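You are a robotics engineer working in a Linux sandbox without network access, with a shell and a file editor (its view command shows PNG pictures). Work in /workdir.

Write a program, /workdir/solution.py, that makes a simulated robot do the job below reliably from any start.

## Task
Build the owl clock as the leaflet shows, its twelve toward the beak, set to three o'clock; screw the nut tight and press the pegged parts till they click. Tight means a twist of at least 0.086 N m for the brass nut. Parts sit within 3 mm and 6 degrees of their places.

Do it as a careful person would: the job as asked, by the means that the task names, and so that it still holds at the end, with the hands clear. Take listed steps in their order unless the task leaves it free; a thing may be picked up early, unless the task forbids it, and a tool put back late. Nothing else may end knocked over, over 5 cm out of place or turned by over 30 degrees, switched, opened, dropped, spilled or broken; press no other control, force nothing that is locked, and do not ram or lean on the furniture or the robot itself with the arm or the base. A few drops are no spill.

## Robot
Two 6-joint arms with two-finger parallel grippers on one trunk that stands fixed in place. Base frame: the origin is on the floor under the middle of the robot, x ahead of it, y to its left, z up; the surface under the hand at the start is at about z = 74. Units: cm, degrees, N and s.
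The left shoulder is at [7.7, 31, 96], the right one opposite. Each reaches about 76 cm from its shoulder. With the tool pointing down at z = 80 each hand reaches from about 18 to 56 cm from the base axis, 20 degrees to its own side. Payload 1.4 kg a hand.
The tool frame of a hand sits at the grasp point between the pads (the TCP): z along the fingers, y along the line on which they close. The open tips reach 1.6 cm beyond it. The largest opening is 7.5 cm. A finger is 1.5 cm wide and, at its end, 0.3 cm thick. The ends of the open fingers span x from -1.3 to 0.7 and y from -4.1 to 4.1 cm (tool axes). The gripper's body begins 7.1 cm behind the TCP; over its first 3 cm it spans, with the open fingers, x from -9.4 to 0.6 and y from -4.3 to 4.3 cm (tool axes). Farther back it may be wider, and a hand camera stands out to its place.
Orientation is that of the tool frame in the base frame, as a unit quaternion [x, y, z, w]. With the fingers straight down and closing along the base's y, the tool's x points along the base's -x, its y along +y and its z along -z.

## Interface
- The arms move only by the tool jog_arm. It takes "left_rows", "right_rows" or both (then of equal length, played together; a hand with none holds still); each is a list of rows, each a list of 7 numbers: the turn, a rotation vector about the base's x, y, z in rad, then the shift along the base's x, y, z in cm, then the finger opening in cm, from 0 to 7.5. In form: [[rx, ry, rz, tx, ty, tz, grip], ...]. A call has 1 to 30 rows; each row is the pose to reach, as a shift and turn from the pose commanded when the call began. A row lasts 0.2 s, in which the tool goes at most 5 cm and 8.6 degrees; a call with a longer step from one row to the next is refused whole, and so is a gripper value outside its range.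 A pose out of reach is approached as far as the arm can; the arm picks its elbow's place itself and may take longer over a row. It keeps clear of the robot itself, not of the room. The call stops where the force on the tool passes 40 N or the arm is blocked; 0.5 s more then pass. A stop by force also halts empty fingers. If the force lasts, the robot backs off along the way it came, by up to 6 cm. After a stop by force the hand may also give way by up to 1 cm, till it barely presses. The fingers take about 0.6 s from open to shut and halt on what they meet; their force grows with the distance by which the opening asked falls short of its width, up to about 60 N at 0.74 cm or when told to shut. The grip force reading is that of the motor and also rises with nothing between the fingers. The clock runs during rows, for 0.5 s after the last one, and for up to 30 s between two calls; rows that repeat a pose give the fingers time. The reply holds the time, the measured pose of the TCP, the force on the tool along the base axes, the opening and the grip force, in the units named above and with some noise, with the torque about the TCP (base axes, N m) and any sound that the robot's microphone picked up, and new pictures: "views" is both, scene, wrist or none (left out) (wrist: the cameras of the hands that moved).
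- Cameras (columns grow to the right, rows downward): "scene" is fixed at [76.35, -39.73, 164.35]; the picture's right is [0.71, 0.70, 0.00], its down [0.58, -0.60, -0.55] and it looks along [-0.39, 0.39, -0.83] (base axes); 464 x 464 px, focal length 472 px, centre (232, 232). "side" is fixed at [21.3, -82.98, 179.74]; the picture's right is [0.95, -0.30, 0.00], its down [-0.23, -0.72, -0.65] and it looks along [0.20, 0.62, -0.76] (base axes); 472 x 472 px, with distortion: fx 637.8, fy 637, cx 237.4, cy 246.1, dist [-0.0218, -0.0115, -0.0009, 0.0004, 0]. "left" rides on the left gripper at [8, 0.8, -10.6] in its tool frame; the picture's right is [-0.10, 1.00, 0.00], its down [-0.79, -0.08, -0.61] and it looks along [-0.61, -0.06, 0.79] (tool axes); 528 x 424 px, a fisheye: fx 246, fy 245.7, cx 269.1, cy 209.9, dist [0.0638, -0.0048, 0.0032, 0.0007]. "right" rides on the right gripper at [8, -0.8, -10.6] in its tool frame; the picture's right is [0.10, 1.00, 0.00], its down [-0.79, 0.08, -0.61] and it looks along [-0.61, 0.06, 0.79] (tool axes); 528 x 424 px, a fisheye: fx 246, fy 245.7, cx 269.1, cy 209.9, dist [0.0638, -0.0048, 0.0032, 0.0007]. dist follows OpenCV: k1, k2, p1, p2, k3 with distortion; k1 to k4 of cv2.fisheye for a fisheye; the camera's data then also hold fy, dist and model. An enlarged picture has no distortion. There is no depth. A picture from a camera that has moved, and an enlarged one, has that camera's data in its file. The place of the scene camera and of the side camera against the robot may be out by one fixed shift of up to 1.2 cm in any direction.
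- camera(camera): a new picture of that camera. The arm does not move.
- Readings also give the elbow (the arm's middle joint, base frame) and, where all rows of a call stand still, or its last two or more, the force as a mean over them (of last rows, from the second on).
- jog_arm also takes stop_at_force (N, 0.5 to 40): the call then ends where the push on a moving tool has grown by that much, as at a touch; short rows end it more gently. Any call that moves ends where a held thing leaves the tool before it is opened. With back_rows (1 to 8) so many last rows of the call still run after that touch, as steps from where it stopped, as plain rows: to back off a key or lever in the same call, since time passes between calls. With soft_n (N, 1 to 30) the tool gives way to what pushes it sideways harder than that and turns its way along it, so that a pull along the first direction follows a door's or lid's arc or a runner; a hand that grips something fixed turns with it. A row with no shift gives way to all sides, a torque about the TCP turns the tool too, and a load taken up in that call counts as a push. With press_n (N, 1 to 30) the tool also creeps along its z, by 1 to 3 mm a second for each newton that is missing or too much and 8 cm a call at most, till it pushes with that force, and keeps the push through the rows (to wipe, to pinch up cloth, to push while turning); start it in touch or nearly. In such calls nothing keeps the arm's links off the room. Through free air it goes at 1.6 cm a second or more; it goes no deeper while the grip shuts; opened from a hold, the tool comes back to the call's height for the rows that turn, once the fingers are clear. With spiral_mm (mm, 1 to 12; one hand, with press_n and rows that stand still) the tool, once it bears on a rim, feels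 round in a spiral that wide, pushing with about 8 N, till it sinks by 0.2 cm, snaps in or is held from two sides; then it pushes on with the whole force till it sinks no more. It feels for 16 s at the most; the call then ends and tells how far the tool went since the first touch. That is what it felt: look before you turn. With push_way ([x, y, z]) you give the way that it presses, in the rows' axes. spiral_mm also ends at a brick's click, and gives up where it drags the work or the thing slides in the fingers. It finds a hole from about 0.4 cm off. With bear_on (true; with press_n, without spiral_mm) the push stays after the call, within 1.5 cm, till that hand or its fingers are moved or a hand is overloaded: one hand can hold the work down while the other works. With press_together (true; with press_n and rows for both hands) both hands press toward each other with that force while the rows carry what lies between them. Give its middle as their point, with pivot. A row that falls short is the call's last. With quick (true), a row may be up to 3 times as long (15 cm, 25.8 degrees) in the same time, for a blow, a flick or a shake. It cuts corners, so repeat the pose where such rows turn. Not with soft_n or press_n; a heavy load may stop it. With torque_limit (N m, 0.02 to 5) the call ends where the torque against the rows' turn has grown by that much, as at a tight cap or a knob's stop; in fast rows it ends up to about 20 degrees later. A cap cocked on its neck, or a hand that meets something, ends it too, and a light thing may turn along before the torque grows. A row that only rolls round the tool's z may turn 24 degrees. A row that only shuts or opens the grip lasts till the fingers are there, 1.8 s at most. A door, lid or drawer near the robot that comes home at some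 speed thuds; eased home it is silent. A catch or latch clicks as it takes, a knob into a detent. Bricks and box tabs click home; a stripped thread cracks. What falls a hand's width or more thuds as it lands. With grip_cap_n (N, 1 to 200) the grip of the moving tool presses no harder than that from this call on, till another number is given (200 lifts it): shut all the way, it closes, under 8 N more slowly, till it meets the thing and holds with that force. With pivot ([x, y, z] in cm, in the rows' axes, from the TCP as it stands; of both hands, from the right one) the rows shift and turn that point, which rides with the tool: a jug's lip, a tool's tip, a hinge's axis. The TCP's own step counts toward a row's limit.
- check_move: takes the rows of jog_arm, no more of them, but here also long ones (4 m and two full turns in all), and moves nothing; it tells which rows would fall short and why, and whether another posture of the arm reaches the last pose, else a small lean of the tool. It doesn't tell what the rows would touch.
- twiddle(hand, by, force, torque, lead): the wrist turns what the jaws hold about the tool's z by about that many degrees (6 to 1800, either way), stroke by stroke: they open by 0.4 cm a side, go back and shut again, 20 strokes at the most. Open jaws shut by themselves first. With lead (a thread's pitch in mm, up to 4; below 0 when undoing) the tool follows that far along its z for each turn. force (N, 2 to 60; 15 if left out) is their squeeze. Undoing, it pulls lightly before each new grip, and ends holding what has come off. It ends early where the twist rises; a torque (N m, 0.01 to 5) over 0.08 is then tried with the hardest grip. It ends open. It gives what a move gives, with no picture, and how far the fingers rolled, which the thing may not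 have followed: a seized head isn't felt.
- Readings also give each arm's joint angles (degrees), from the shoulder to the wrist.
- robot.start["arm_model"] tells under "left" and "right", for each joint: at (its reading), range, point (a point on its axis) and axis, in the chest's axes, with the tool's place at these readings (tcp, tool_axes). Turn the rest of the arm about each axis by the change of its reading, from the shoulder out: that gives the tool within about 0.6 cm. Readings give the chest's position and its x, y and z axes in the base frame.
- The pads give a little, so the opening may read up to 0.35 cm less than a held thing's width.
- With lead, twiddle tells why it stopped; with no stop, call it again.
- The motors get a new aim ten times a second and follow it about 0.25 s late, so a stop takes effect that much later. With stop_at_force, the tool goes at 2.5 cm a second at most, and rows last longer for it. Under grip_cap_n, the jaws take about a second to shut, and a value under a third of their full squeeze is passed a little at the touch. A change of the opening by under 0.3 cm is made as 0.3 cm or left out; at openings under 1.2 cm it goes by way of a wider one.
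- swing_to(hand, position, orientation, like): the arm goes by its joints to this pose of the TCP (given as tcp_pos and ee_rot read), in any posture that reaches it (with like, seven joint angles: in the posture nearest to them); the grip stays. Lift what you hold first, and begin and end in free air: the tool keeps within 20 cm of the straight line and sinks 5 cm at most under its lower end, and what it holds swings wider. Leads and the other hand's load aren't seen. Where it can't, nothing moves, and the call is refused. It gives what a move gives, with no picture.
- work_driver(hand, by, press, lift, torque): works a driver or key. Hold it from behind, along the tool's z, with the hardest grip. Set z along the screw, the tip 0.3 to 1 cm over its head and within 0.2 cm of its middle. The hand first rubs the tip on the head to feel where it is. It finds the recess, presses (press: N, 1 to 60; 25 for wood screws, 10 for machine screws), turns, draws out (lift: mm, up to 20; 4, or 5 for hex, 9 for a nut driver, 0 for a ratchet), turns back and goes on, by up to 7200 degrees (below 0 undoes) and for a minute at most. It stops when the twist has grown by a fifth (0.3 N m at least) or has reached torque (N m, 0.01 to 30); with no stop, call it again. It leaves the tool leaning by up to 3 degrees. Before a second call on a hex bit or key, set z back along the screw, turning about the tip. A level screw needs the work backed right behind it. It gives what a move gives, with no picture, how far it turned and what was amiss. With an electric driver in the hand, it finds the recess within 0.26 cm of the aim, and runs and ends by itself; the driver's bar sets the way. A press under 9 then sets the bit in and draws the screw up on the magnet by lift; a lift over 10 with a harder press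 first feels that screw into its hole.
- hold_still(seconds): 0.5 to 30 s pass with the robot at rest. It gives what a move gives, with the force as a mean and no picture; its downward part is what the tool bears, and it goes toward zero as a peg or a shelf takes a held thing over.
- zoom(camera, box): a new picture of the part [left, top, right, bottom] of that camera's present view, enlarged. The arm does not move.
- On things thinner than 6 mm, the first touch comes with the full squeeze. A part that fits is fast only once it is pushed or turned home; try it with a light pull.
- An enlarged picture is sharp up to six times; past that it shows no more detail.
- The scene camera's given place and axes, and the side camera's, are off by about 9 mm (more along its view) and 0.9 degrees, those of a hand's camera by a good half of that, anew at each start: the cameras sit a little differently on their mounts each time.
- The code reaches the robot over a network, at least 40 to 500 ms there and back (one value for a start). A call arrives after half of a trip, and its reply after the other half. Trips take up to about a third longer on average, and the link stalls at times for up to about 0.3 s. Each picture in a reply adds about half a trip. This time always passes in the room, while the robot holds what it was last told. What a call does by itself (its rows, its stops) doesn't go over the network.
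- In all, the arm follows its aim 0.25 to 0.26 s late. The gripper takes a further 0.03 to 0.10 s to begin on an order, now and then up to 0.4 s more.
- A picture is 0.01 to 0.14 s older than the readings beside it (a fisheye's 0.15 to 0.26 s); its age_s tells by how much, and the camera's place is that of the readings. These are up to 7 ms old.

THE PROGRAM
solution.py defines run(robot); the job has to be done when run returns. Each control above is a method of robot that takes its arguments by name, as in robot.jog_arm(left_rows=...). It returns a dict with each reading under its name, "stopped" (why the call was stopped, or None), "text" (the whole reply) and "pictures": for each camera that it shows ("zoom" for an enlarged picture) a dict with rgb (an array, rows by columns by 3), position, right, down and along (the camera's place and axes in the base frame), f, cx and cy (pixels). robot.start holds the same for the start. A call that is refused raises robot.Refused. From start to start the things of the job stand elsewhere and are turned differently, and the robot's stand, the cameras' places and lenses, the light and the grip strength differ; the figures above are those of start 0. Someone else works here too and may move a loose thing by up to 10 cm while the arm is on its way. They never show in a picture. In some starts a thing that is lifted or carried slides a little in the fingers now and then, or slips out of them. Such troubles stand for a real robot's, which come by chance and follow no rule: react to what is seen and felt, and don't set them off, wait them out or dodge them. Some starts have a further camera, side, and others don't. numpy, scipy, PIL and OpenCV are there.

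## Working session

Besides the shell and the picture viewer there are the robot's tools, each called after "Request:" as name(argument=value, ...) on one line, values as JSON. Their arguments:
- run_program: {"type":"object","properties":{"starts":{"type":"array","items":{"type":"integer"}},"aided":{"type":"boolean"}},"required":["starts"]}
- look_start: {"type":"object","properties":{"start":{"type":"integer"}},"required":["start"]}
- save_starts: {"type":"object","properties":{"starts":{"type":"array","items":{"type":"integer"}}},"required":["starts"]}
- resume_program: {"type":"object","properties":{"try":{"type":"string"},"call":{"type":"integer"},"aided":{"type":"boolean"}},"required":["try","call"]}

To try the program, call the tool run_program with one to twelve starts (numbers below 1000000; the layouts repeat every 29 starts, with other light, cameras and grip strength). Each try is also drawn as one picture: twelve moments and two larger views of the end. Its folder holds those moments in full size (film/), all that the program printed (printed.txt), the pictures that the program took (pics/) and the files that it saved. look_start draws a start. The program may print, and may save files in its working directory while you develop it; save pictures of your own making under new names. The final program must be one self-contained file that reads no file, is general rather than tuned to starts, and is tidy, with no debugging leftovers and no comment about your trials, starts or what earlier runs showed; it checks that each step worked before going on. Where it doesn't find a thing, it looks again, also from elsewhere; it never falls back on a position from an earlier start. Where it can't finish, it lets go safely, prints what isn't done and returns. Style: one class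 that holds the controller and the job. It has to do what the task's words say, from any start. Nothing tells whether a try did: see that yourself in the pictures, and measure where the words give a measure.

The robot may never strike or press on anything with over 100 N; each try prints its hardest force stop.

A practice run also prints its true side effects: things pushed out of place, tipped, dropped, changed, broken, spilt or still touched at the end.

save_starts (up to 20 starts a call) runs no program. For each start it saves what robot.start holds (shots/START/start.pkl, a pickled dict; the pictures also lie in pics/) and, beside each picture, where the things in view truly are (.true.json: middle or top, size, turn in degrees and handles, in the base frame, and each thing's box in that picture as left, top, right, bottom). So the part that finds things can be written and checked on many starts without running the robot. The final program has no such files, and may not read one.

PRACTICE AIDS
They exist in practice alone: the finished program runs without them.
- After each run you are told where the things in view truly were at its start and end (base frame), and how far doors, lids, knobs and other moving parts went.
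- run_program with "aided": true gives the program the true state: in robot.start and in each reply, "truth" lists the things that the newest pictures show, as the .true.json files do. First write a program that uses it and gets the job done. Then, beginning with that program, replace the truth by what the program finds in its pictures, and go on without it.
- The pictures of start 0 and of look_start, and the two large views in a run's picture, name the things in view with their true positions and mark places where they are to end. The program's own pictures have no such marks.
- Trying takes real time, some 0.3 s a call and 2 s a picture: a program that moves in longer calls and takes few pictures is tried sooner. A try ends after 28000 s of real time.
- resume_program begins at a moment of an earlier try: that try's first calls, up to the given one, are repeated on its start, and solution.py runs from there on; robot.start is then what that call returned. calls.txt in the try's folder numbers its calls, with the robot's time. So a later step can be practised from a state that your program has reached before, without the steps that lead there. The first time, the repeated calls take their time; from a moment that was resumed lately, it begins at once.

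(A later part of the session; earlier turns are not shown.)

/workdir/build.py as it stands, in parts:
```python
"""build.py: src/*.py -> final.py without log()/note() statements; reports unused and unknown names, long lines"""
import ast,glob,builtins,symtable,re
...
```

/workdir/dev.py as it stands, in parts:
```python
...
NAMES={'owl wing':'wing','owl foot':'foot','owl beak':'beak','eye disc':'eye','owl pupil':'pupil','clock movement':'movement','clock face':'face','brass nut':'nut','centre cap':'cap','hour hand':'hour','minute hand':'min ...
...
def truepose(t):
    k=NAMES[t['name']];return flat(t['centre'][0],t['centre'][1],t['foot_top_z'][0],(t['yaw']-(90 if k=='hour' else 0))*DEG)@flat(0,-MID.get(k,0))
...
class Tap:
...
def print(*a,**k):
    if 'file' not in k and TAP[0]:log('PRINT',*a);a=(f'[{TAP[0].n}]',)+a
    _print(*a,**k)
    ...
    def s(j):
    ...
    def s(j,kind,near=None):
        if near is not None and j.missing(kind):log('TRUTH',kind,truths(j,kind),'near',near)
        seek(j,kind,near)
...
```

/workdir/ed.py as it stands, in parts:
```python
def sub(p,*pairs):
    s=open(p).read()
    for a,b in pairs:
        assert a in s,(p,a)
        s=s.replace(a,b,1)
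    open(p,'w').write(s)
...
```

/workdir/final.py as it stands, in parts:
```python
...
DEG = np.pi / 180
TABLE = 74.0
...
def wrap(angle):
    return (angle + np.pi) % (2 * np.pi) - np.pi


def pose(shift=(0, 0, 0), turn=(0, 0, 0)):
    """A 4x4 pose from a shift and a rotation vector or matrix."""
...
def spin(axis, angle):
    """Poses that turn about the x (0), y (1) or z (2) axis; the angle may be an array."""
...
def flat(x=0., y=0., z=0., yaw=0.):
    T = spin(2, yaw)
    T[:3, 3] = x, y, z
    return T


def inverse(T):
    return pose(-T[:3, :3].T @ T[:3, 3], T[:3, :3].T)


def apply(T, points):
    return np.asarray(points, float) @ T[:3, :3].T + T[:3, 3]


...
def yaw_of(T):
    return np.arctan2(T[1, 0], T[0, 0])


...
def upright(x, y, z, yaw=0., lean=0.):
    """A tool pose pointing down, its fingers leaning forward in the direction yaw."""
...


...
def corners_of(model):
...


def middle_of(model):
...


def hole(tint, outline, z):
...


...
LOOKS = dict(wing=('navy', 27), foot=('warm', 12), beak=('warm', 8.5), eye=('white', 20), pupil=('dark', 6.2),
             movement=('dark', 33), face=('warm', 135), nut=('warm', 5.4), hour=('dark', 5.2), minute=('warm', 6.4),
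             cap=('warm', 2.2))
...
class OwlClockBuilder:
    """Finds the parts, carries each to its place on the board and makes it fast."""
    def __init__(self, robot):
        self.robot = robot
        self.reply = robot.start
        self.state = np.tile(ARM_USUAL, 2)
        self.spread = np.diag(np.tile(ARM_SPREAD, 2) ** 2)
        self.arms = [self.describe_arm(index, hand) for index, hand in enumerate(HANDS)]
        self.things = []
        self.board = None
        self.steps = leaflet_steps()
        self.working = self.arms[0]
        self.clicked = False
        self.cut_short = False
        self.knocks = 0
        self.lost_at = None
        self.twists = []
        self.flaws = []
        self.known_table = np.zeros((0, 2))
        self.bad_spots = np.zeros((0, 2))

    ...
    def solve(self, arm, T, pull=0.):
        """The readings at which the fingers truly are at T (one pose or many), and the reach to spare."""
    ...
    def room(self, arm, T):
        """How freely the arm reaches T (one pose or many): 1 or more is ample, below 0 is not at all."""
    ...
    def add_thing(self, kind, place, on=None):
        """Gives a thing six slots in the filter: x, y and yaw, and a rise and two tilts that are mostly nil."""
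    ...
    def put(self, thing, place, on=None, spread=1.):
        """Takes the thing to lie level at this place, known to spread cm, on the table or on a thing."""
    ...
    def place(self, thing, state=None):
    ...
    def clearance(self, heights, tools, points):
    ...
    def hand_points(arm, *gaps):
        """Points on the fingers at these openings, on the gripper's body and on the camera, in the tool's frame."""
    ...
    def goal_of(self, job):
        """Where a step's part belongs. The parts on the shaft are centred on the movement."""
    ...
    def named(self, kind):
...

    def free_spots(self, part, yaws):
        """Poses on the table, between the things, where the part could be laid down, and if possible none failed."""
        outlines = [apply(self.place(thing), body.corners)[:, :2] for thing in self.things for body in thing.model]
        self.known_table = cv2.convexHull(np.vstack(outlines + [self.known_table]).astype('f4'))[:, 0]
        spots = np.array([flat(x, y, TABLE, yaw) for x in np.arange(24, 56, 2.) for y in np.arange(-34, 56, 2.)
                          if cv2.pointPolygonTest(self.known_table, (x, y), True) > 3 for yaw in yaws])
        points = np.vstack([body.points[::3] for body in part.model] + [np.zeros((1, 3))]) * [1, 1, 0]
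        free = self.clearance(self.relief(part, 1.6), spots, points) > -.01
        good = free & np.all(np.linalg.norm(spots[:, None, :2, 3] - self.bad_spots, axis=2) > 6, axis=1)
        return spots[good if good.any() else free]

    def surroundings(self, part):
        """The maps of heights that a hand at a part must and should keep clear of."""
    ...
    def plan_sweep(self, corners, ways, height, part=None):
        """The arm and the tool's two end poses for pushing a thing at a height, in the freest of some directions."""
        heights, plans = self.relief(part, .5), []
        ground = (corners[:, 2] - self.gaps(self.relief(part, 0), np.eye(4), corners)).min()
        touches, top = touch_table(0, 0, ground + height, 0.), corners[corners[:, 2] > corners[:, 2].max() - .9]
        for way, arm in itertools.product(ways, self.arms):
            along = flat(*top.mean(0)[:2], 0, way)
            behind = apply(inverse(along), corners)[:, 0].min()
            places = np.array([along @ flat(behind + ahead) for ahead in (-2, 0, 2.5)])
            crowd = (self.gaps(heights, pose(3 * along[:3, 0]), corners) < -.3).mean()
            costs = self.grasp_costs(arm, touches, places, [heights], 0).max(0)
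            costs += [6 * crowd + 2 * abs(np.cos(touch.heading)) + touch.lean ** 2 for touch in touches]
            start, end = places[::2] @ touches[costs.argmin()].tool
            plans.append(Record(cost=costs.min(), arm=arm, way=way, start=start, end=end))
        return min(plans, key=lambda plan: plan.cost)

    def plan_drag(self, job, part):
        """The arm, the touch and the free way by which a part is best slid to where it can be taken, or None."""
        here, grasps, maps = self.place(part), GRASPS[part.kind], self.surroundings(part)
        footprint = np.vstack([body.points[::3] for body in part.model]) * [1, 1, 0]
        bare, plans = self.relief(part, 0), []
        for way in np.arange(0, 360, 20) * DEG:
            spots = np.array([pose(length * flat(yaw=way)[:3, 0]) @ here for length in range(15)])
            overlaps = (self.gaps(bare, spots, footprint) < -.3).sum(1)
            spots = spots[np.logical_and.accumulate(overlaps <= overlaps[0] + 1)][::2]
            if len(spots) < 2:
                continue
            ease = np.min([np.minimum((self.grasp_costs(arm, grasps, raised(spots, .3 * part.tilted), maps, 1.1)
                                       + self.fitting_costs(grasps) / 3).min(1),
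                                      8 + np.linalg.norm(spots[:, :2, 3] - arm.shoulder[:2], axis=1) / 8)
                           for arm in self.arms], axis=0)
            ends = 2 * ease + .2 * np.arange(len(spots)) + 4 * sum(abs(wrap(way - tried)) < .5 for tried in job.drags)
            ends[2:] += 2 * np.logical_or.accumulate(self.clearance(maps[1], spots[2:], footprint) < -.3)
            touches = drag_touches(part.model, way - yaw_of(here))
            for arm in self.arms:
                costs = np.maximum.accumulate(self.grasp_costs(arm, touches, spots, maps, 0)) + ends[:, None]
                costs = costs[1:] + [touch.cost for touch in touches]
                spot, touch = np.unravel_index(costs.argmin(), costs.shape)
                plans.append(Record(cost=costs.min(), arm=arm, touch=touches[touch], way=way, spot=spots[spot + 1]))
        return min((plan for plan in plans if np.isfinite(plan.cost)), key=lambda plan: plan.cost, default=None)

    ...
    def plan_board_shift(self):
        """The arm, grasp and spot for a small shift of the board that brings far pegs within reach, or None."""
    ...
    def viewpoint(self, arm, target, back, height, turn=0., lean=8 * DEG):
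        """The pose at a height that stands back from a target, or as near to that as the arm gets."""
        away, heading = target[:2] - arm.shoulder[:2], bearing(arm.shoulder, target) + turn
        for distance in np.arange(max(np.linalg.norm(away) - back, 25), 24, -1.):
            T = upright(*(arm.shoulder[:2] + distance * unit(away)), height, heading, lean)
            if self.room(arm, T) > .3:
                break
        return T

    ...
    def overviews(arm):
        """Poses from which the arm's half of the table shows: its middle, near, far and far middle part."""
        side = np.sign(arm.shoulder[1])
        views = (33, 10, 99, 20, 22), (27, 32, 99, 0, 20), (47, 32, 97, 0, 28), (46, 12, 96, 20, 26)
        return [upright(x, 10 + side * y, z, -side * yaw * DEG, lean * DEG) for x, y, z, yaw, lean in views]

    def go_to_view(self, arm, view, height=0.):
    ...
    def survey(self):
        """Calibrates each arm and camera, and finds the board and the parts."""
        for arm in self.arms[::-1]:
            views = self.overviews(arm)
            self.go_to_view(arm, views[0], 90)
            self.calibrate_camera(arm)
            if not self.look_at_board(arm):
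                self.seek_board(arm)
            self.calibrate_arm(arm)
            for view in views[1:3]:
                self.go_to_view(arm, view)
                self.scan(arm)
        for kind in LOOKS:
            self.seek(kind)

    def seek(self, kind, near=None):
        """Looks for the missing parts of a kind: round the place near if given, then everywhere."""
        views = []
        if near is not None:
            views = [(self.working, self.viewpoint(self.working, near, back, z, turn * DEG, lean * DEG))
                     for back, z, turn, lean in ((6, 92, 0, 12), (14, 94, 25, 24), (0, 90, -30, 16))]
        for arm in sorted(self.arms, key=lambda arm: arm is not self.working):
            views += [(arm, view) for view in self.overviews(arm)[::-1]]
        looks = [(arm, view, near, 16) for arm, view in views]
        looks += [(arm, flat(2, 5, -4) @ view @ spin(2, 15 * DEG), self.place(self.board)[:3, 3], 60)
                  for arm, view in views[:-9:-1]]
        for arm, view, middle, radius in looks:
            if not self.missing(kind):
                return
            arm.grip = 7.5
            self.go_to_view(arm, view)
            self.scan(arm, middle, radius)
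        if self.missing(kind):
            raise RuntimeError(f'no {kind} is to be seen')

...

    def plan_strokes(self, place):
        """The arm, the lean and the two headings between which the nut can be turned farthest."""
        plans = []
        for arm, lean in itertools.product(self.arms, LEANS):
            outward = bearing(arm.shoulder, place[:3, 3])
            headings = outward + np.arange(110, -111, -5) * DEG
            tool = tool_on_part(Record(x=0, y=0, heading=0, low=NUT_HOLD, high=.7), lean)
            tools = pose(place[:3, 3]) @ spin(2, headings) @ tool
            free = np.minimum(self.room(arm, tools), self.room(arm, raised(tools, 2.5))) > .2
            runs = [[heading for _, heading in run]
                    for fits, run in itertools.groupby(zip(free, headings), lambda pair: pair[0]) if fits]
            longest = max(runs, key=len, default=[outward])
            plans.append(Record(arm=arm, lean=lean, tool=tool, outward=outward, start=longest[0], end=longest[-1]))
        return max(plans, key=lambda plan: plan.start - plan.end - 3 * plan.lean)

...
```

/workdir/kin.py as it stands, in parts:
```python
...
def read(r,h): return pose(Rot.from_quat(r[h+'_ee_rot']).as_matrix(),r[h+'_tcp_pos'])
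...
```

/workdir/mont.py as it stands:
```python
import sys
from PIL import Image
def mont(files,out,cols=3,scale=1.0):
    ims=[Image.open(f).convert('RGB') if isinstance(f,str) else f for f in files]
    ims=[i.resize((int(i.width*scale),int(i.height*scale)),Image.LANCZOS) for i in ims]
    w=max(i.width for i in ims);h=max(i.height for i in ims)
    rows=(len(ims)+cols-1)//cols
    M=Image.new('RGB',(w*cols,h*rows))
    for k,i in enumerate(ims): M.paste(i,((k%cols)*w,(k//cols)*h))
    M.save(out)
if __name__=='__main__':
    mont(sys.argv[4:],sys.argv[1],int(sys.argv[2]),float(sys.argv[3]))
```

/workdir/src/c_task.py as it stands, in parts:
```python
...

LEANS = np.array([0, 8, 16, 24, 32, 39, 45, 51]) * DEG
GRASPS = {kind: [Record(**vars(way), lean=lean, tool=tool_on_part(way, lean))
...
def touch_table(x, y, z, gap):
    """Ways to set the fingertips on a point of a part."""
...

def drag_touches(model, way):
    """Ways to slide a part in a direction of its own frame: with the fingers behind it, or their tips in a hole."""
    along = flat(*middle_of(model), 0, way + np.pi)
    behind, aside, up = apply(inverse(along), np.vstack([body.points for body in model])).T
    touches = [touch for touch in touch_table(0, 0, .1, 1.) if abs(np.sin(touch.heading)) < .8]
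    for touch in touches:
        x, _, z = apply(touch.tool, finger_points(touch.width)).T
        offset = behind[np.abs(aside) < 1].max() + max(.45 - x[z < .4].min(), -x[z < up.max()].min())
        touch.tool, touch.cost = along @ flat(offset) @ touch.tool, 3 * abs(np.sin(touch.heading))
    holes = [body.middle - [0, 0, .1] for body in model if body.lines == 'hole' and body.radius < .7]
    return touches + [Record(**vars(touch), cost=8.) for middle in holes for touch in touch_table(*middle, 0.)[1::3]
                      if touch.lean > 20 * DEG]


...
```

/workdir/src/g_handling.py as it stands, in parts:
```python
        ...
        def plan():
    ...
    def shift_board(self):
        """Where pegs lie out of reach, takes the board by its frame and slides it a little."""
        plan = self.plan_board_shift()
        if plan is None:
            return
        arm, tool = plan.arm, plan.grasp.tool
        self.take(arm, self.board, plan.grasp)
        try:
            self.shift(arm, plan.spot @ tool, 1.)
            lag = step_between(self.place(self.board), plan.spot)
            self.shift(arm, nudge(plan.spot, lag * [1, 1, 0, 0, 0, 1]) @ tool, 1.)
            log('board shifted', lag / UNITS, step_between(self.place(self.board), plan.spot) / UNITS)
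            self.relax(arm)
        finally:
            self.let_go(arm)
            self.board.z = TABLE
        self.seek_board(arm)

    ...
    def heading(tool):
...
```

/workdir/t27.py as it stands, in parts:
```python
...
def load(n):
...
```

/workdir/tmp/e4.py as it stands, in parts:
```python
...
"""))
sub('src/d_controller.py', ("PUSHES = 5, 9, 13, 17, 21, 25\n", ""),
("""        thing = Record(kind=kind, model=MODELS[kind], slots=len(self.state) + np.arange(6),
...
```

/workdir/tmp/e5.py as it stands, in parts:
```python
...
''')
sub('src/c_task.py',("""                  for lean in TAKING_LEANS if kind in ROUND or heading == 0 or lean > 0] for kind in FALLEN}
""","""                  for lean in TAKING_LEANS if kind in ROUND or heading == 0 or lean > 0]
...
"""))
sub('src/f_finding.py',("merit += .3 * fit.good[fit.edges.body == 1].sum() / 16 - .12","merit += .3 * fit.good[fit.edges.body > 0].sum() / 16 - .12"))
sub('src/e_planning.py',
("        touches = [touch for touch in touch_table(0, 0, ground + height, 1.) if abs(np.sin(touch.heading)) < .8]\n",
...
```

```bash
cd /workdir && cat > t29.py <<'E'
import json,glob,pickle,sys
from dev import *
def layout(n):
    D=[]
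    for f in sorted(glob.glob(f'shots/{n}/pics/*.true.json')):
        t=json.load(open(f));t=t if isinstance(t,list) else t.get('things',t)
        for o in t:
            if not any(d['name']==o['name'] and np.allclose(d['centre'],o['centre'],atol=.2) for d in D):D.append(o)
    return D
class R:
    def __init__(s,n):s.start=pickle.load(open(f'shots/{n}/start.pkl','rb'))
def make(n):
    j=OwlClockBuilder(R(n))
    D=[o for o in layout(n) if o['name'] in NAMES]
    for o in sorted(D,key=lambda o:o['name']!='owl board'):
        P=truepose(o);P[2,3]=TABLE
        t=j.add_thing(NAMES[o['name']],P)
        if t.kind=='board':j.board=t
    return j
if __name__=='__main__':
  for n in [*range(23),44,48,77,106,135,164,51,80,109]:
    j=make(n);sh=[a.shoulder for a in j.arms]
    d=sorted((min(np.linalg.norm(j.place(t)[:2,3]-s[:2]) for s in sh),t.kind,j.place(t)[:2,3].round(1).tolist()) for t in j.things)
    near=sorted((j.place(t)[0,3]-sh[0][0],t.kind,round(j.place(t)[1,3])) for t in j.things)
    print(n,len(j.things),np.round(sh[0],1),'far',[(round(a,1),b) for a,b,c in d[-3:]],'near',[(round(a,1),b,c) for a,b,c in near[:2]])
  print([ (o['name'],o['centre'],o.get('size'),o.get('yaw')) for o in layout(19) if o['name'] not in NAMES])
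E
python t29.py 2>&1 | sed 's/np.float64//g'
```

```text
0 16 [ 6. 30. 96.] far [((58.6), 'hour'), ((60.9), 'pupil'), ((62.2), 'pupil')] near [((26.5), 'movement', 40), ((28.0), 'eye', -18)]
1 16 [ 6. 30. 96.] far [((56.7), 'foot'), ((64.0), 'eye'), ((66.2), 'minute')] near [((24.7), 'cap', 43), ((26.3), 'pupil', -18)]
2 16 [ 6. 30. 96.] far [((49.1), 'eye'), ((55.5), 'nut'), ((58.2), 'cap')] near [((19.7), 'hour', 33), ((19.9), 'foot', -7)]
3 16 [ 6. 30. 96.] far [((49.6), 'face'), ((53.7), 'wing'), ((54.5), 'wing')] near [((21.5), 'pupil', -4), ((21.8), 'beak', 2)]
4 16 [ 6. 30. 96.] far [((57.0), 'board'), ((57.8), 'pupil'), ((61.6), 'wing')] near [((27.4), 'beak', -29), ((32.4), 'hour', 39)]
5 16 [ 6. 30. 96.] far [((59.6), 'wing'), ((61.7), 'movement'), ((63.9), 'wing')] near [((23.8), 'eye', -12), ((24.5), 'hour', 61)]
6 16 [ 6. 30. 96.] far [((56.6), 'foot'), ((60.5), 'wing'), ((64.3), 'pupil')] near [((30.2), 'nut', 45), ((30.9), 'foot', -22)]
7 16 [ 6. 30. 96.] far [((62.2), 'cap'), ((63.1), 'minute'), ((68.6), 'nut')] near [((25.7), 'foot', -4), ((32.2), 'wing', -22)]
8 16 [ 6. 30. 96.] far [((60.2), 'wing'), ((60.6), 'face'), ((60.9), 'hour')] near [((24.7), 'foot', 8), ((29.1), 'foot', -20)]
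9 16 [ 6. 30. 96.] far [((56.2), 'hour'), ((63.1), 'wing'), ((63.4), 'wing')] near [((22.5), 'minute', 26), ((23.5), 'nut', 48)]
10 16 [ 6. 30. 96.] far [((63.4), 'wing'), ((63.8), 'pupil'), ((66.9), 'eye')] near [((31.2), 'pupil', -25), ((31.9), 'nut', 34)]
11 16 [ 6. 30. 96.] far [((64.6), 'eye'), ((65.3), 'eye'), ((68.1), 'cap')] near [((26.6), 'nut', 21), ((27.4), 'hour', 41)]
12 16 [ 6. 30. 96.] far [((62.7), 'eye'), ((63.2), 'wing'), ((64.4), 'eye')] near [((23.3), 'minute', 18), ((26.2), 'nut', 38)]
13 16 [ 6. 30. 96.] far [((55.5), 'wing'), ((57.7), 'pupil'), ((61.8), 'face')] near [((23.0), 'nut', 37), ((24.0), 'foot', -7)]
14 16 [ 6. 30. 96.] far [((51.6), 'minute'), ((53.2), 'pupil'), ((54.7), 'wing')] near [((18.5), 'foot', -11), ((24.1), 'beak', -28)]
15 16 [ 6. 30. 96.] far [((50.6), 'face'), ((55.2), 'cap'), ((56.1), 'pupil')] near [((17.7), 'beak', -34), ((18.0), 'nut', 52)]
16 16 [ 6. 30. 96.] far [((52.0), 'hour'), ((55.4), 'wing'), ((66.8), 'wing')] near [((23.6), 'pupil', -29), ((24.1), 'eye', -42)]
17 16 [ 6. 30. 96.] far [((45.2), 'eye'), ((49.7), 'wing'), ((52.3), 'cap')] near [((21.1), 'pupil', 0), ((21.9), 'foot', 14)]
18 16 [ 6. 30. 96.] far [((59.3), 'pupil'), ((60.3), 'eye'), ((64.6), 'eye')] near [((23.6), 'movement', 59), ((24.5), 'wing', -15)]
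19 16 [ 6. 30. 96.] far [((68.2), 'eye'), ((70.1), 'minute'), ((71.3), 'pupil')] near [((33.1), 'movement', 38), ((33.4), 'pupil', -8)]
20 16 [ 6. 30. 96.] far [((61.9), 'foot'), ((62.2), 'wing'), ((62.4), 'nut')] near [((24.8), 'foot', -5), ((25.0), 'pupil', -11)]
21 16 [ 6. 30. 96.] far [((63.4), 'movement'), ((64.1), 'wing'), ((65.7), 'wing')] near [((26.4), 'hour', 27), ((26.7), 'nut', 16)]
22 16 [ 6. 30. 96.] far [((42.1), 'pupil'), ((47.6), 'eye'), ((50.9), 'cap')] near [((15.7), 'nut', 32), ((21.0), 'minute', 37)]
44 16 [ 6. 30. 96.] far [((50.6), 'face'), ((55.2), 'cap'), ((56.1), 'pupil')] near [((17.8), 'beak', -34), ((18.0), 'nut', 52)]
48 16 [ 6. 30. 96.] far [((68.2), 'eye'), ((70.1), 'minute'), ((71.3), 'pupil')] near [((33.1), 'movement', 38), ((33.4), 'pupil', -8)]
77 16 [ 6. 30. 96.] far [((68.2), 'eye'), ((70.1), 'minute'), ((71.3), 'pupil')] near [((33.1), 'movement', 38), ((33.4), 'pupil', -8)]
106 16 [ 6. 30. 96.] far [((68.2), 'eye'), ((70.1), 'minute'), ((71.3), 'pupil')] near [((33.1), 'movement', 38), ((33.4), 'pupil', -8)]
135 16 [ 6. 30. 96.] far [((68.2), 'eye'), ((70.1), 'minute'), ((71.3), 'pupil')] near [((33.1), 'movement', 38), ((33.4), 'pupil', -8)]
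164 16 [ 6. 30. 96.] far [((68.2), 'eye'), ((70.1), 'minute'), ((71.2), 'pupil')] near [((33.1), 'movement', 38), ((33.4), 'pupil', -8)]
51 16 [ 6. 30. 96.] far [((42.1), 'pupil'), ((47.6), 'eye'), ((50.9), 'cap')] near [((15.7), 'nut', 32), ((21.0), 'minute', 37)]
80 16 [ 6. 30. 96.] far [((42.1), 'pupil'), ((47.6), 'eye'), ((51.0), 'cap')] near [((15.7), 'nut', 32), ((21.0), 'minute', 37)]
109 16 [ 6. 30. 96.] far [((42.1), 'pupil'), ((47.6), 'eye'), ((51.0), 'cap')] near [((15.7), 'nut', 32), ((21.0), 'minute', 37)]
[]
```

```bash
cd /workdir && cat > t30.py <<'E'
from t29 import *
import time
def show(j,kind,idx=None):
    job=next(s for s in j.steps if s.kind==kind)
    for part in j.named(kind):
        t=time.time();p=j.plan(job,part);P=j.place(part)
        s=f"{kind} at {P[:2,3].round(1)} yaw {yaw_of(P)/DEG:.0f}: cost {p.cost:.1f} {p.arm.hand} lean {p.grasp.lean/DEG:.0f} head {wrap(j.heading(P@p.grasp.tool))/DEG:.0f} spot {None if p.spot is None else p.spot[:2,3].round(0)} {time.time()-t:.1f}s"
        if not np.isfinite(p.cost):
            t=time.time();d=j.plan_drag(job,part)
            s+=' DRAG '+('None' if d is None else f"{d.cost:.1f} {d.arm.hand} way {d.way/DEG:.0f} to {d.spot[:2,3].round(1)} tool {(P@d.touch.tool)[:3,3].round(1)} z-axis {(P@d.touch.tool)[:3,2].round(2)} x-axis {(P@d.touch.tool)[:3,0].round(2)} gap {d.touch.width} c {d.touch.cost:.1f}")+f' {time.time()-t:.1f}s'
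        print(s)
if __name__=='__main__':
    for n,k in((15,'beak'),(15,'nut'),(15,'movement'),(22,'nut'),(22,'minute'),(19,'pupil'),(19,'minute')):
        print(n,end=' ');show(make(n),k)
E
python t30.py; python - <<'E'
import json,glob
for f in sorted(glob.glob('/workdir/runs/045_start15/pics/*.json'),key=lambda f:int(f.split('/')[-1].split('_')[0])):
    d=json.load(open(f));n=int(f.split('/')[-1].split('_')[0])
    if 250<n<480 and d['position'][1]<-20 and d['position'][2]<93: print(f.split('/')[-1],[round(x,1) for x in d['position']],[round(x,2) for x in d['along']])
E
```

```text
15 beak at [ 23.7 -33.7] yaw 31: cost inf left lean 0 head 31 spot None 0.1s DRAG 6.8 right way 280 to [ 26.2 -47.5] tool [ 23.4 -31.1  75.6] z-axis [ 0.  0. -1.] x-axis [-0.42  0.91  0.  ] gap 1.0 c 0.8 2.0s
15 nut at [24.  51.8] yaw -171: cost 2.3 left lean 0 head -66 spot None 0.2s
15 movement at [25.8 29.7] yaw 18: cost 2.5 left lean 8 head 108 spot None 0.2s
22 nut at [21.7 31.9] yaw -171: cost inf left lean 0 head -171 spot None 0.2s DRAG None 2.7s
22 minute at [27. 37.] yaw 54: cost 1.6 left lean 8 head -66 spot None 0.2s
19 pupil at [72.7 -4.9] yaw 98: cost inf left lean 0 head 98 spot None 0.1s DRAG None 1.9s
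pupil at [39.4 -7.7] yaw -6: cost 0.3 left lean 0 head 54 spot None 0.2s
19 minute at [74.5 44.6] yaw -15: cost inf left lean 0 head -15 spot None 0.1s DRAG None 2.4s
268_zoom.json [18.8, -24.5, 91.2] [0.33, -0.49, -0.81]
270_zoom.json [19.7, -24.7, 87.2] [0.41, -0.51, -0.76]
278_zoom.json [20.4, -37.1, 91.1] [0.31, -0.43, -0.85]
```

```bash
cd /workdir && ls runs/045_start15/pics | grep png | awk -F_ '$1>=262 && $1<=300' | tr '\n' ' '; python mont.py tmp/m.png 4 0.6 $(ls runs/045_start15/pics/*.png | awk -F'[/_]' '$5>=266 && $5<=296')
```

```text
264_right.png 265_zoom.png 268_zoom.png 270_zoom.png 278_zoom.png 280_right.png 282_right.png 283_zoom.png 286_right.png 288_right.png 290_right.png 292_right.png 294_right.png 296_right.png 299_right.png 
```

View /workdir/tmp/m.png

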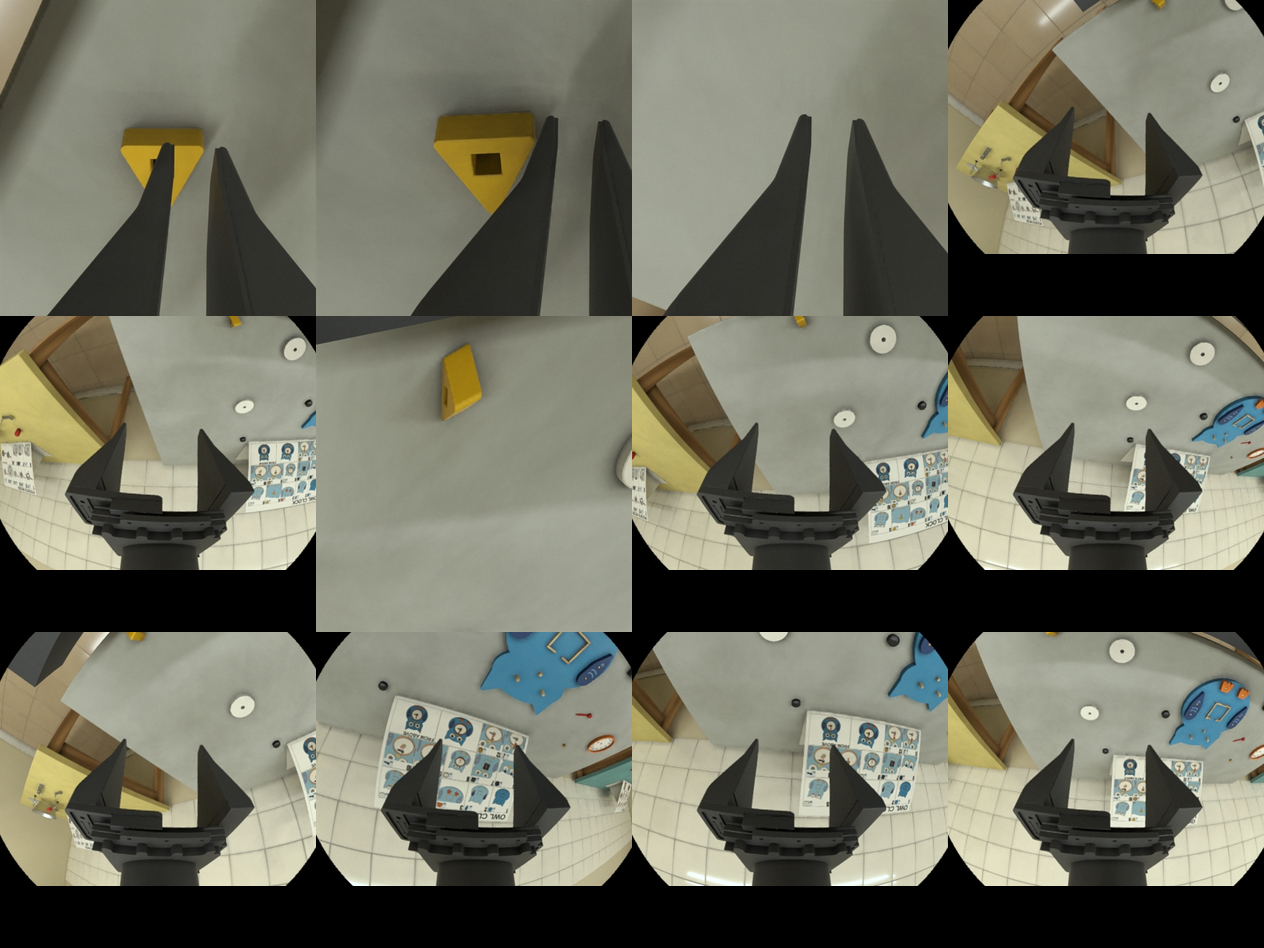

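```bash
cd /workdir && mkdir -p tmp/src045 && cp src/*.py tmp/src045/ && cp final.py tmp/final045.py && grep -n "known_table\|LEANS" src/*.py && cat > tmp/e_reach.py <<'E'
from ed import sub,between
sub('src/c_task.py',
("LEANS = np.array([0, 8, 16, 24, 32, 39, 45, 51]) * DEG","LEANS = np.array([-36, -24, -12, 0, 8, 16, 24, 32, 39, 45, 51]) * DEG"),
('''def drag_touches(model, way):
    """Ways to slide a part in a direction of its own frame: with the fingers behind it, or their tips in a hole."""
''','''# Rolled on its side, the hand can lean far without its camera meeting the table. The lower finger is then a ramp.
RAKE_LEAN, RAKE_SLOPE = 62 * DEG, .325


def rake_touches(model, along):
    """Ways to lay the shut fingers over a far part's edge or, less surely, on its top, to draw it in."""
    touches = []
    for heading, side, (beyond, cost) in itertools.product(range(-40, 41, 20), (-1, 1), ((.8, 6.), (-1.2, 14.))):
        frame = along @ flat(yaw=heading * DEG)
        ahead, aside, up = apply(inverse(frame), model[0].points).T
        ramp = up + RAKE_SLOPE * ahead
        edge = ramp > ramp.max() - .02
        x, y = max(ahead[edge].mean() + beyond, 0), aside[edge].mean()
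        tip = flat(x, y, min(ramp.max() - RAKE_SLOPE * x, up.max()))
        tool = upright(0, 0, 0, lean=RAKE_LEAN) @ spin(2, side * np.pi / 2) @ pose((-.3, side * .28, -1.49))
        touches.append(Record(width=0., tool=frame @ tip @ tool, cost=cost + abs(heading) / 20))
    return touches


def drag_touches(model, way):
    """Ways to slide a part in a direction of its own frame: the fingers behind it, in a hole, or as a rake."""
'''),
('''        offset = behind[np.abs(aside) < 1].max() + max(.45 - x[z < .4].min(), -x[z < up.max()].min())
        touch.tool, touch.cost = along @ flat(offset) @ touch.tool, 3 * abs(np.sin(touch.heading))
''','''        foot, overhang = x[z < .4].min(), x[z < up.max()].min()
        offset = behind[np.abs(aside) < 1].max() + max(.45 - foot, -overhang)
        touch.tool = along @ flat(offset) @ touch.tool
        touch.cost = 3 * abs(np.sin(touch.heading)) + 2 * min(foot - overhang, 1.5)
'''),
('''    return touches + [Record(**vars(touch), cost=8.) for middle in holes for touch in touch_table(*middle, 0.)[1::3]
                      if touch.lean > 20 * DEG]
''','''    touches += [Record(**vars(touch), cost=9.) for middle in holes for touch in touch_table(*middle, 0.)[1::3]
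                if abs(touch.lean) > 20 * DEG]
    return touches + rake_touches(model, along)
'''))
sub('src/e_planning.py',
('''    def free_spots(self, part, yaws):''','''    def inland(self, place):
        """How far a pose lies inside the stretch of table on which the things were found."""
        return cv2.pointPolygonTest(self.known_table, place[:2, 3].tolist(), True)

    def free_spots(self, part, yaws):'''),
('''        outlines = [apply(self.place(thing), body.corners)[:, :2] for thing in self.things for body in thing.model]
        self.known_table = cv2.convexHull(np.vstack(outlines + [self.known_table]).astype('f4'))[:, 0]
''',''),
("if cv2.pointPolygonTest(self.known_table, (x, y), True) > 3 for","if self.inland(flat(x, y)) > 3 for"),
('''corners) < -.3).mean()
''','''corners) < -.3).mean()
            crowd += np.clip(-self.inland(along @ flat(4)) / 3, 0, 2)
'''),
('''            spots = spots[np.logical_and.accumulate(overlaps <= overlaps[0] + 1)][::2]
''','''            inland = np.array([self.inland(spot) for spot in spots])
            spots = spots[np.logical_and.accumulate((overlaps <= overlaps[0] + 1) & (inland > min(inland[0], 0) - 1))]
            spots = spots[::2]
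'''))
sub('src/f_finding.py',
('''        for distance in np.arange(max(np.linalg.norm(away) - back, 25), 24, -1.):
''','''        lean -= 2 * DEG * max(0, 25 + back - np.linalg.norm(away))
        for distance in np.arange(max(np.linalg.norm(away) - back, 25), 24, -1.):
'''),
('''shows: its middle, near, far and far middle part."""''','''shows: middle, near, far, far middle and by the stand."""'''),
('''(46, 12, 96, 20, 26)
''','''(46, 12, 96, 20, 26)
        views += (30, 30, 94, 0, -10),
'''),
('''        for kind in LOOKS:
            self.seek(kind)
''','''        for kind in LOOKS:
            self.seek(kind)
        outlines = [apply(self.place(thing), corners_of(thing.model))[:, :2] for thing in self.things]
        self.known_table = cv2.convexHull(np.vstack(outlines).astype('f4'))
'''),
("views[:-9:-1]","views[:-11:-1]"))
sub('src/d_controller.py',("self.known_table = np.zeros((0, 2))","self.known_table = None"))
import glob
f=next(f for f in glob.glob('src/*.py') if 'def plan_strokes' in open(f).read())
sub(f,("itertools.product(self.arms, LEANS)","itertools.product(self.arms, LEANS[LEANS >= 0])"))
sub('t29.py',("    return j\n","    j.known_table=cv2.convexHull(np.vstack([apply(j.place(t),corners_of(t.model))[:,:2] for t in j.things]).astype('f4'))\n    return j\n"))
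E
PYTHONPATH=. python tmp/e_reach.py && python build.py && python t30.py
```

```text
src/c_task.py:42:LEANS = np.array([0, 8, 16, 24, 32, 39, 45, 51]) * DEG
src/c_task.py:44:                 for way in grasp_table(kind) for lean in LEANS] for kind in MODELS if kind not in FALLEN}
src/c_task.py:55:TAKING_LEANS, SETTING_LEANS = np.array([-39, 8, 24, 39]) * DEG, np.array([51, 60, 68]) * DEG
src/c_task.py:57:                  for lean in TAKING_LEANS if kind in ROUND or heading == 0 or lean > 0]
src/c_task.py:61:                                  for way in grasp_table(kind) if way.cost <= 1 for lean in TAKING_LEANS]
src/c_task.py:78:    return [Record(**vars(way), lean=lean, tool=tool_on_part(way, lean)) for way in ways for lean in LEANS]
src/d_controller.py:53:        self.known_table = np.zeros((0, 2))
src/e_planning.py:220:            best = costs.reshape(-1, len(LEANS)).argmin(0) * len(LEANS) + np.arange(len(LEANS))
src/e_planning.py:229:        self.known_table = cv2.convexHull(np.vstack(outlines + [self.known_table]).astype('f4'))[:, 0]
src/e_planning.py:231:                          if cv2.pointPolygonTest(self.known_table, (x, y), True) > 3 for yaw in yaws])
src/e_planning.py:293:                leans = SETTING_LEANS if job.kind in FLAT else SETTING_LEANS[:1]
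src/g_handling.py:359:        for arm, lean in itertools.product(self.arms, LEANS):
unused globals []
lines 2367 long []
15 beak at [ 23.7 -33.7] yaw 31: cost 4.4 right lean -24 head 31 spot [ 28. -14.] 6.8s
15 nut at [24.  51.8] yaw -171: cost 2.3 left lean 0 head -66 spot None 0.2s
15 movement at [25.8 29.7] yaw 18: cost 2.5 left lean 8 head 108 spot None 0.2s
22 nut at [21.7 31.9] yaw -171: cost 5.0 left lean -36 head 24 spot [28. 32.] 0.8s
22 minute at [27. 37.] yaw 54: cost 1.6 left lean 8 head -66 spot None 0.2s
19 pupil at [72.7 -4.9] yaw 98: cost inf left lean -36 head 98 spot None 0.2s DRAG 21.2 right way 200 to [68.9 -6.3] tool [72.8 -4.5 76. ] z-axis [ 0.83  0.3  -0.47] x-axis [ 0.34 -0.94 -0.  ] gap 0.0 c 6.0 2.6s
pupil at [39.4 -7.7] yaw -6: cost 0.3 left lean 0 head 54 spot None 0.2s
19 minute at [74.5 44.6] yaw -15: cost inf left lean -36 head -15 spot None 0.2s DRAG 25.3 left way 200 to [65.1 41.2] tool [73.9 44.3 75.7] z-axis [ 0.88  0.   -0.47] x-axis [-0.  1. -0.] gap 0.0 c 15.0 2.8s
```

```bash
cd /workdir && cat > t31.py <<'E'
"offline walk through a layout: plans of each step with the earlier parts in place"
from t30 import *
def walk(n,only=None):
    j=make(n);s=j.plan_board_shift()
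    if s:j.put(j.board,s.spot);print('board shift',s.spot[:2,3].round(1),yaw_of(s.spot)/DEG)
    for job in j.steps:
        parts=[p for p in j.named(job.kind) if not p.done]
        if only is None or job.kind in only:
            t=time.time();p=min((j.plan(job,q) for q in parts),key=lambda p:p.cost);part=p.part;P=j.place(part)
            s=f"{n} {job.kind} at {P[:2,3].round(1)}: cost {p.cost:.1f} {p.arm.hand} lean {p.grasp.lean/DEG:.0f} head {wrap(j.heading(P@p.grasp.tool))/DEG:.0f} spot {None if p.spot is None else p.spot[:2,3].round(0)}"
            if not np.isfinite(p.cost):
                d=j.plan_drag(job,part)
                s+=' DRAG '+('None' if d is None else f"{d.cost:.1f} {d.arm.hand} way {d.way/DEG:.0f} to {d.spot[:2,3].round(1)} tool {(P@d.touch.tool)[:3,3].round(1)} z-axis {(P@d.touch.tool)[:3,2].round(2)} c {d.touch.cost:.1f}")
            if only or p.grasp.lean<0 or p.cost>12:print(s,f'{time.time()-t:.1f}s',flush=True)
        else:part=min(parts,key=lambda p:j.place(p)[0,3])
        j.put(part,j.goal_of(job),j.board);part.done=True;job.part=part
if __name__=='__main__':
    walk(19,('pupil','minute'))
    for n in range(23):walk(n)
E
timeout 560 python t31.py
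```

```text
[0] working cost 105.33
[0] after shift 4.28 [ -3.93   1.05   0.     0.     0.   -24.  ] 8.0
board shift [47.1 14.2] -28.0
19 pupil at [39.4 -7.7]: cost 0.1 left lean 8 head 54 spot None 0.5s
19 pupil at [72.7 -4.9]: cost inf left lean -36 head 98 spot None DRAG 11.1 right way 200 to [59.5 -9.7] tool [73.  -5.1 76. ] z-axis [ 0.83  0.3  -0.47] c 6.0 3.3s
19 minute at [74.5 44.6]: cost inf left lean -36 head -15 spot None DRAG 19.2 left way 180 to [60.5 44.6] tool [73.9 44.3 75.7] z-axis [ 0.88 -0.   -0.47] c 14.0 3.5s
[0] working cost 1.26
[0] working cost 27.09
[0] working cost 1.69
[0] working cost 1.82
[0] working cost 154.86
[0] after shift 38.06 [ -3.93  -1.05   0.     0.     0.   -24.  ] 32.0
board shift [51.9  4.6] -23.0
4 wing at [ 51.7 -12.7]: cost 19.7 right lean 8 head 17 spot [ 50. -12.] 0.4s
4 wing at [ 67.5 -27. ]: cost inf left lean -36 head 117 spot None DRAG 2.5 right way 160 to [ 56.3 -22.9] tool [ 70.5 -28.6  75.6] z-axis [ 0.73 -0.27 -0.63] c 1.1 3.1s
[0] working cost 1.26
5 eye at [55.3 -7.3]: cost 3.7 right lean -12 head 139 spot [46.  0.] 1.1s
[0] working cost 6.76
6 wing at [ 66.2 -24. ]: cost inf left lean -36 head -90 spot None DRAG 2.1 right way 180 to [ 56.2 -24. ] tool [ 68.2 -23.2  75.7] z-axis [ 0.71 -0.   -0.71] c 1.0 2.6s
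[0] working cost 6.64
[0] working cost 12.46
[0] working cost 1.37
9 wing at [ 69.2 -24.3]: cost inf left lean -36 head -114 spot None DRAG 3.5 right way 160 to [ 56.  -19.5] tool [ 71.3 -24.2  75.6] z-axis [ 0.73 -0.27 -0.63] c 1.1 3.1s
[0] working cost 27.71
[0] working cost 20.94
[0] working cost 10.79
[0] working cost 1.26
13 eye at [ 55.9 -15.3]: cost 3.5 right lean -12 head 127 spot [44. -2.] 0.9s
[0] working cost 1.68
14 wing at [ 58.1 -13.5]: cost 7.0 right lean -24 head -87 spot [ 30. -14.] 0.7s
14 pupil at [ 58.8 -23.9]: cost 3.7 right lean -12 head -105 spot [40. -6.] 0.9s
[0] working cost 1.7
15 beak at [ 23.7 -33.7]: cost 4.4 right lean -24 head 31 spot [ 28. -14.] 7.0s
15 cap at [60.1 40.8]: cost 4.2 left lean -12 head -106 spot None 0.2s
[0] working cost 4.23
16 wing at [ 60.9 -22.4]: cost 6.9 right lean -24 head -99 spot [ 54. -30.] 1.4s
[0] working cost 3.27
[0] working cost 1.26
[0] working cost 105.33
[0] after shift 4.28 [ -3.93   1.05   0.     0.     0.   -24.  ] 8.0
board shift [47.1 14.2] -28.0
19 wing at [ 64.9 -18.2]: cost inf left lean -36 head -102 spot None DRAG 3.0 right way 200 to [ 57.4 -20.9] tool [ 67.3 -16.6  75.7] z-axis [ 0.66  0.24 -0.71] c 1.0 2.4s
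19 eye at [72.5 14.9]: cost inf left lean -36 head 1 spot None DRAG 13.3 left way 180 to [64.5 14.9] tool [74.7 14.6 75.6] z-axis [ 0.88 -0.   -0.47] c 6.0 3.0s
19 pupil at [72.7 -4.9]: cost inf left lean -36 head 98 spot None DRAG 11.1 right way 200 to [59.5 -9.7] tool [73.  -5.1 76. ] z-axis [ 0.83  0.3  -0.47] c 6.0 3.0s
19 minute at [74.5 44.6]: cost inf left lean -36 head -15 spot None DRAG 19.2 left way 180 to [60.5 44.6] tool [73.9 44.3 75.7] z-axis [ 0.88 -0.   -0.47] c 14.0 2.8s
[0] working cost 1.26
20 wing at [61.9  2.7]: cost inf left lean -36 head -92 spot None DRAG 2.7 left way 180 to [47.9  2.7] tool [63.8  3.5 75.6] z-axis [ 0.78 -0.   -0.63] c 1.1 2.7s
[0] working cost 47.65
21 wing at [ 69.9 -24.3]: cost inf left lean -36 head 86 spot None DRAG 15.0 right way 140 to [ 59.1 -15.3] tool [ 71.9 -27.2  75.7] z-axis [ 0.7  -0.12 -0.71] c 2.4 2.8s
21 eye at [ 35.9 -31.7]: cost 13.4 right lean 0 head -111 spot [ 36. -20.] 1.3s
[0] working cost 2.05
22 movement at [28.2 58.5]: cost 3.3 left lean -12 head 4 spot [30. 54.] 7.5s
22 nut at [21.7 31.9]: cost 4.5 left lean -36 head 24 spot [28. 32.] 1.1s
```

```bash
cd /workdir && cat > t32.py <<'E'
from t30 import *
j=make(19);j.things=[t for t in j.things if t.kind in('board','minute')];part=j.named('minute')[0];P=j.place(part)
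T=rake_touches(part.model,flat(*middle_of(part.model),0,np.pi-yaw_of(P)+np.pi));a=j.arms[0];maps=j.surroundings(part)
for t in T:
    W=P@t.tool;print(t.cost,apply(W,[.3,0,1.49]).round(2),W[:3,0].round(1),round(float(j.room(a,W)),2),j.solve(a,W)[1].round(2),(j.solve(a,W)[0]/DEG).round(0),j.clearance(maps[0],W,j.hand_points(a,0)).round(2))
print(a.limits/DEG)
E
python t32.py
```

```text
8.0 [75.77 43.52 74.79] [-0.6 -0.8 -0. ] -2.95 -8.56 [-24.  95.  16.  29.  37.  46.] 0.0
16.0 [74.24 44.8  75.05] [-0.6 -0.8 -0. ] -2.72 -7.85 [-26.  95.  16.  31.  36.  44.] 0.26
8.0 [75.77 43.52 74.79] [ 0.6  0.8 -0. ] -1.21 0.02 [ -20.   96.   17.   23.   40. -130.] 0.0
16.0 [74.24 44.8  75.05] [ 0.6  0.8 -0. ] -1.38 0.88 [ -22.   87.   35.   16.   39. -132.] 0.26
7.0 [76.09 44.03 74.79] [-0.3 -0.9 -0. ] -0.95 -2.55 [-23.  98.  16.  12.  53.  66.] -0.0
15.0 [74.49 44.61 75.05] [-0.3 -0.9 -0. ] -0.54 -1.31 [-24.  98.  16.  12.  52.  66.] 0.26
7.0 [76.09 44.03 74.79] [ 0.3  0.9 -0. ] 0.53 3.49 [ -16.   80.   56.  -13.   59. -109.] -0.0
15.0 [74.49 44.61 75.05] [ 0.3  0.9 -0. ] 0.47 4.87 [ -17.   76.   64.  -17.   58. -109.] 0.26
6.0 [76.19 44.63 74.79] [-0. -1. -0.] 0.47 1.7 [-20.  86.  43. -10.  73.  80.] 0.0
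14.0 [75.21 44.63 75.05] [-0. -1. -0.] 0.78 2.65 [-20.  82.  51. -14.  72.  80.] 0.26
6.0 [76.19 44.63 74.79] [ 0.  1. -0.] 1.28 4.14 [-10.  79.  60. -21.  81. -95.] 0.0
14.0 [75.21 44.63 75.05] [ 0.  1. -0.] 1.61 5.13 [-11.  76.  65. -23.  81. -95.] 0.26
7.0 [76.06 45.22 74.79] [ 0.3 -0.9 -0. ] 1.23 3.98 [-15.  79.  59. -21.  95.  92.] 0.0
15.0 [75.77 45.11 74.9 ] [ 0.3 -0.9 -0. ] 1.34 4.31 [-15.  78.  61. -21.  95.  92.] 0.11
7.0 [76.06 45.22 74.79] [-0.3  0.9 -0. ] 0.69 2.37 [ -5.  84.  49. -14. 103. -83.] 0.0
15.0 [75.77 45.11 74.9 ] [-0.3  0.9 -0. ] 0.79 2.68 [ -5.  83.  51. -15. 103. -83.] 0.11
8.0 [75.98 45.75 74.73] [ 0.6 -0.8 -0. ] 0.79 3.64 [ -9.  80.  57. -15. 117. 106.] -0.06
16.0 [75.98 45.75 74.73] [ 0.6 -0.8 -0. ] 0.79 3.64 [ -9.  80.  57. -15. 117. 106.] -0.06
8.0 [75.98 45.75 74.73] [-0.6  0.8 -0. ] -0.68 -1.73 [ -2.  98.  16.   9. 123. -70.] -0.06
16.0 [75.98 45.75 74.73] [-0.6  0.8 -0. ] -0.68 -1.73 [ -2.  98.  16.   9. 123. -70.] -0.06
[[-148.  -88.    2.  -88.    2. -118.]
 [ 173.  118.  175.   88.  178.  118.]]
```

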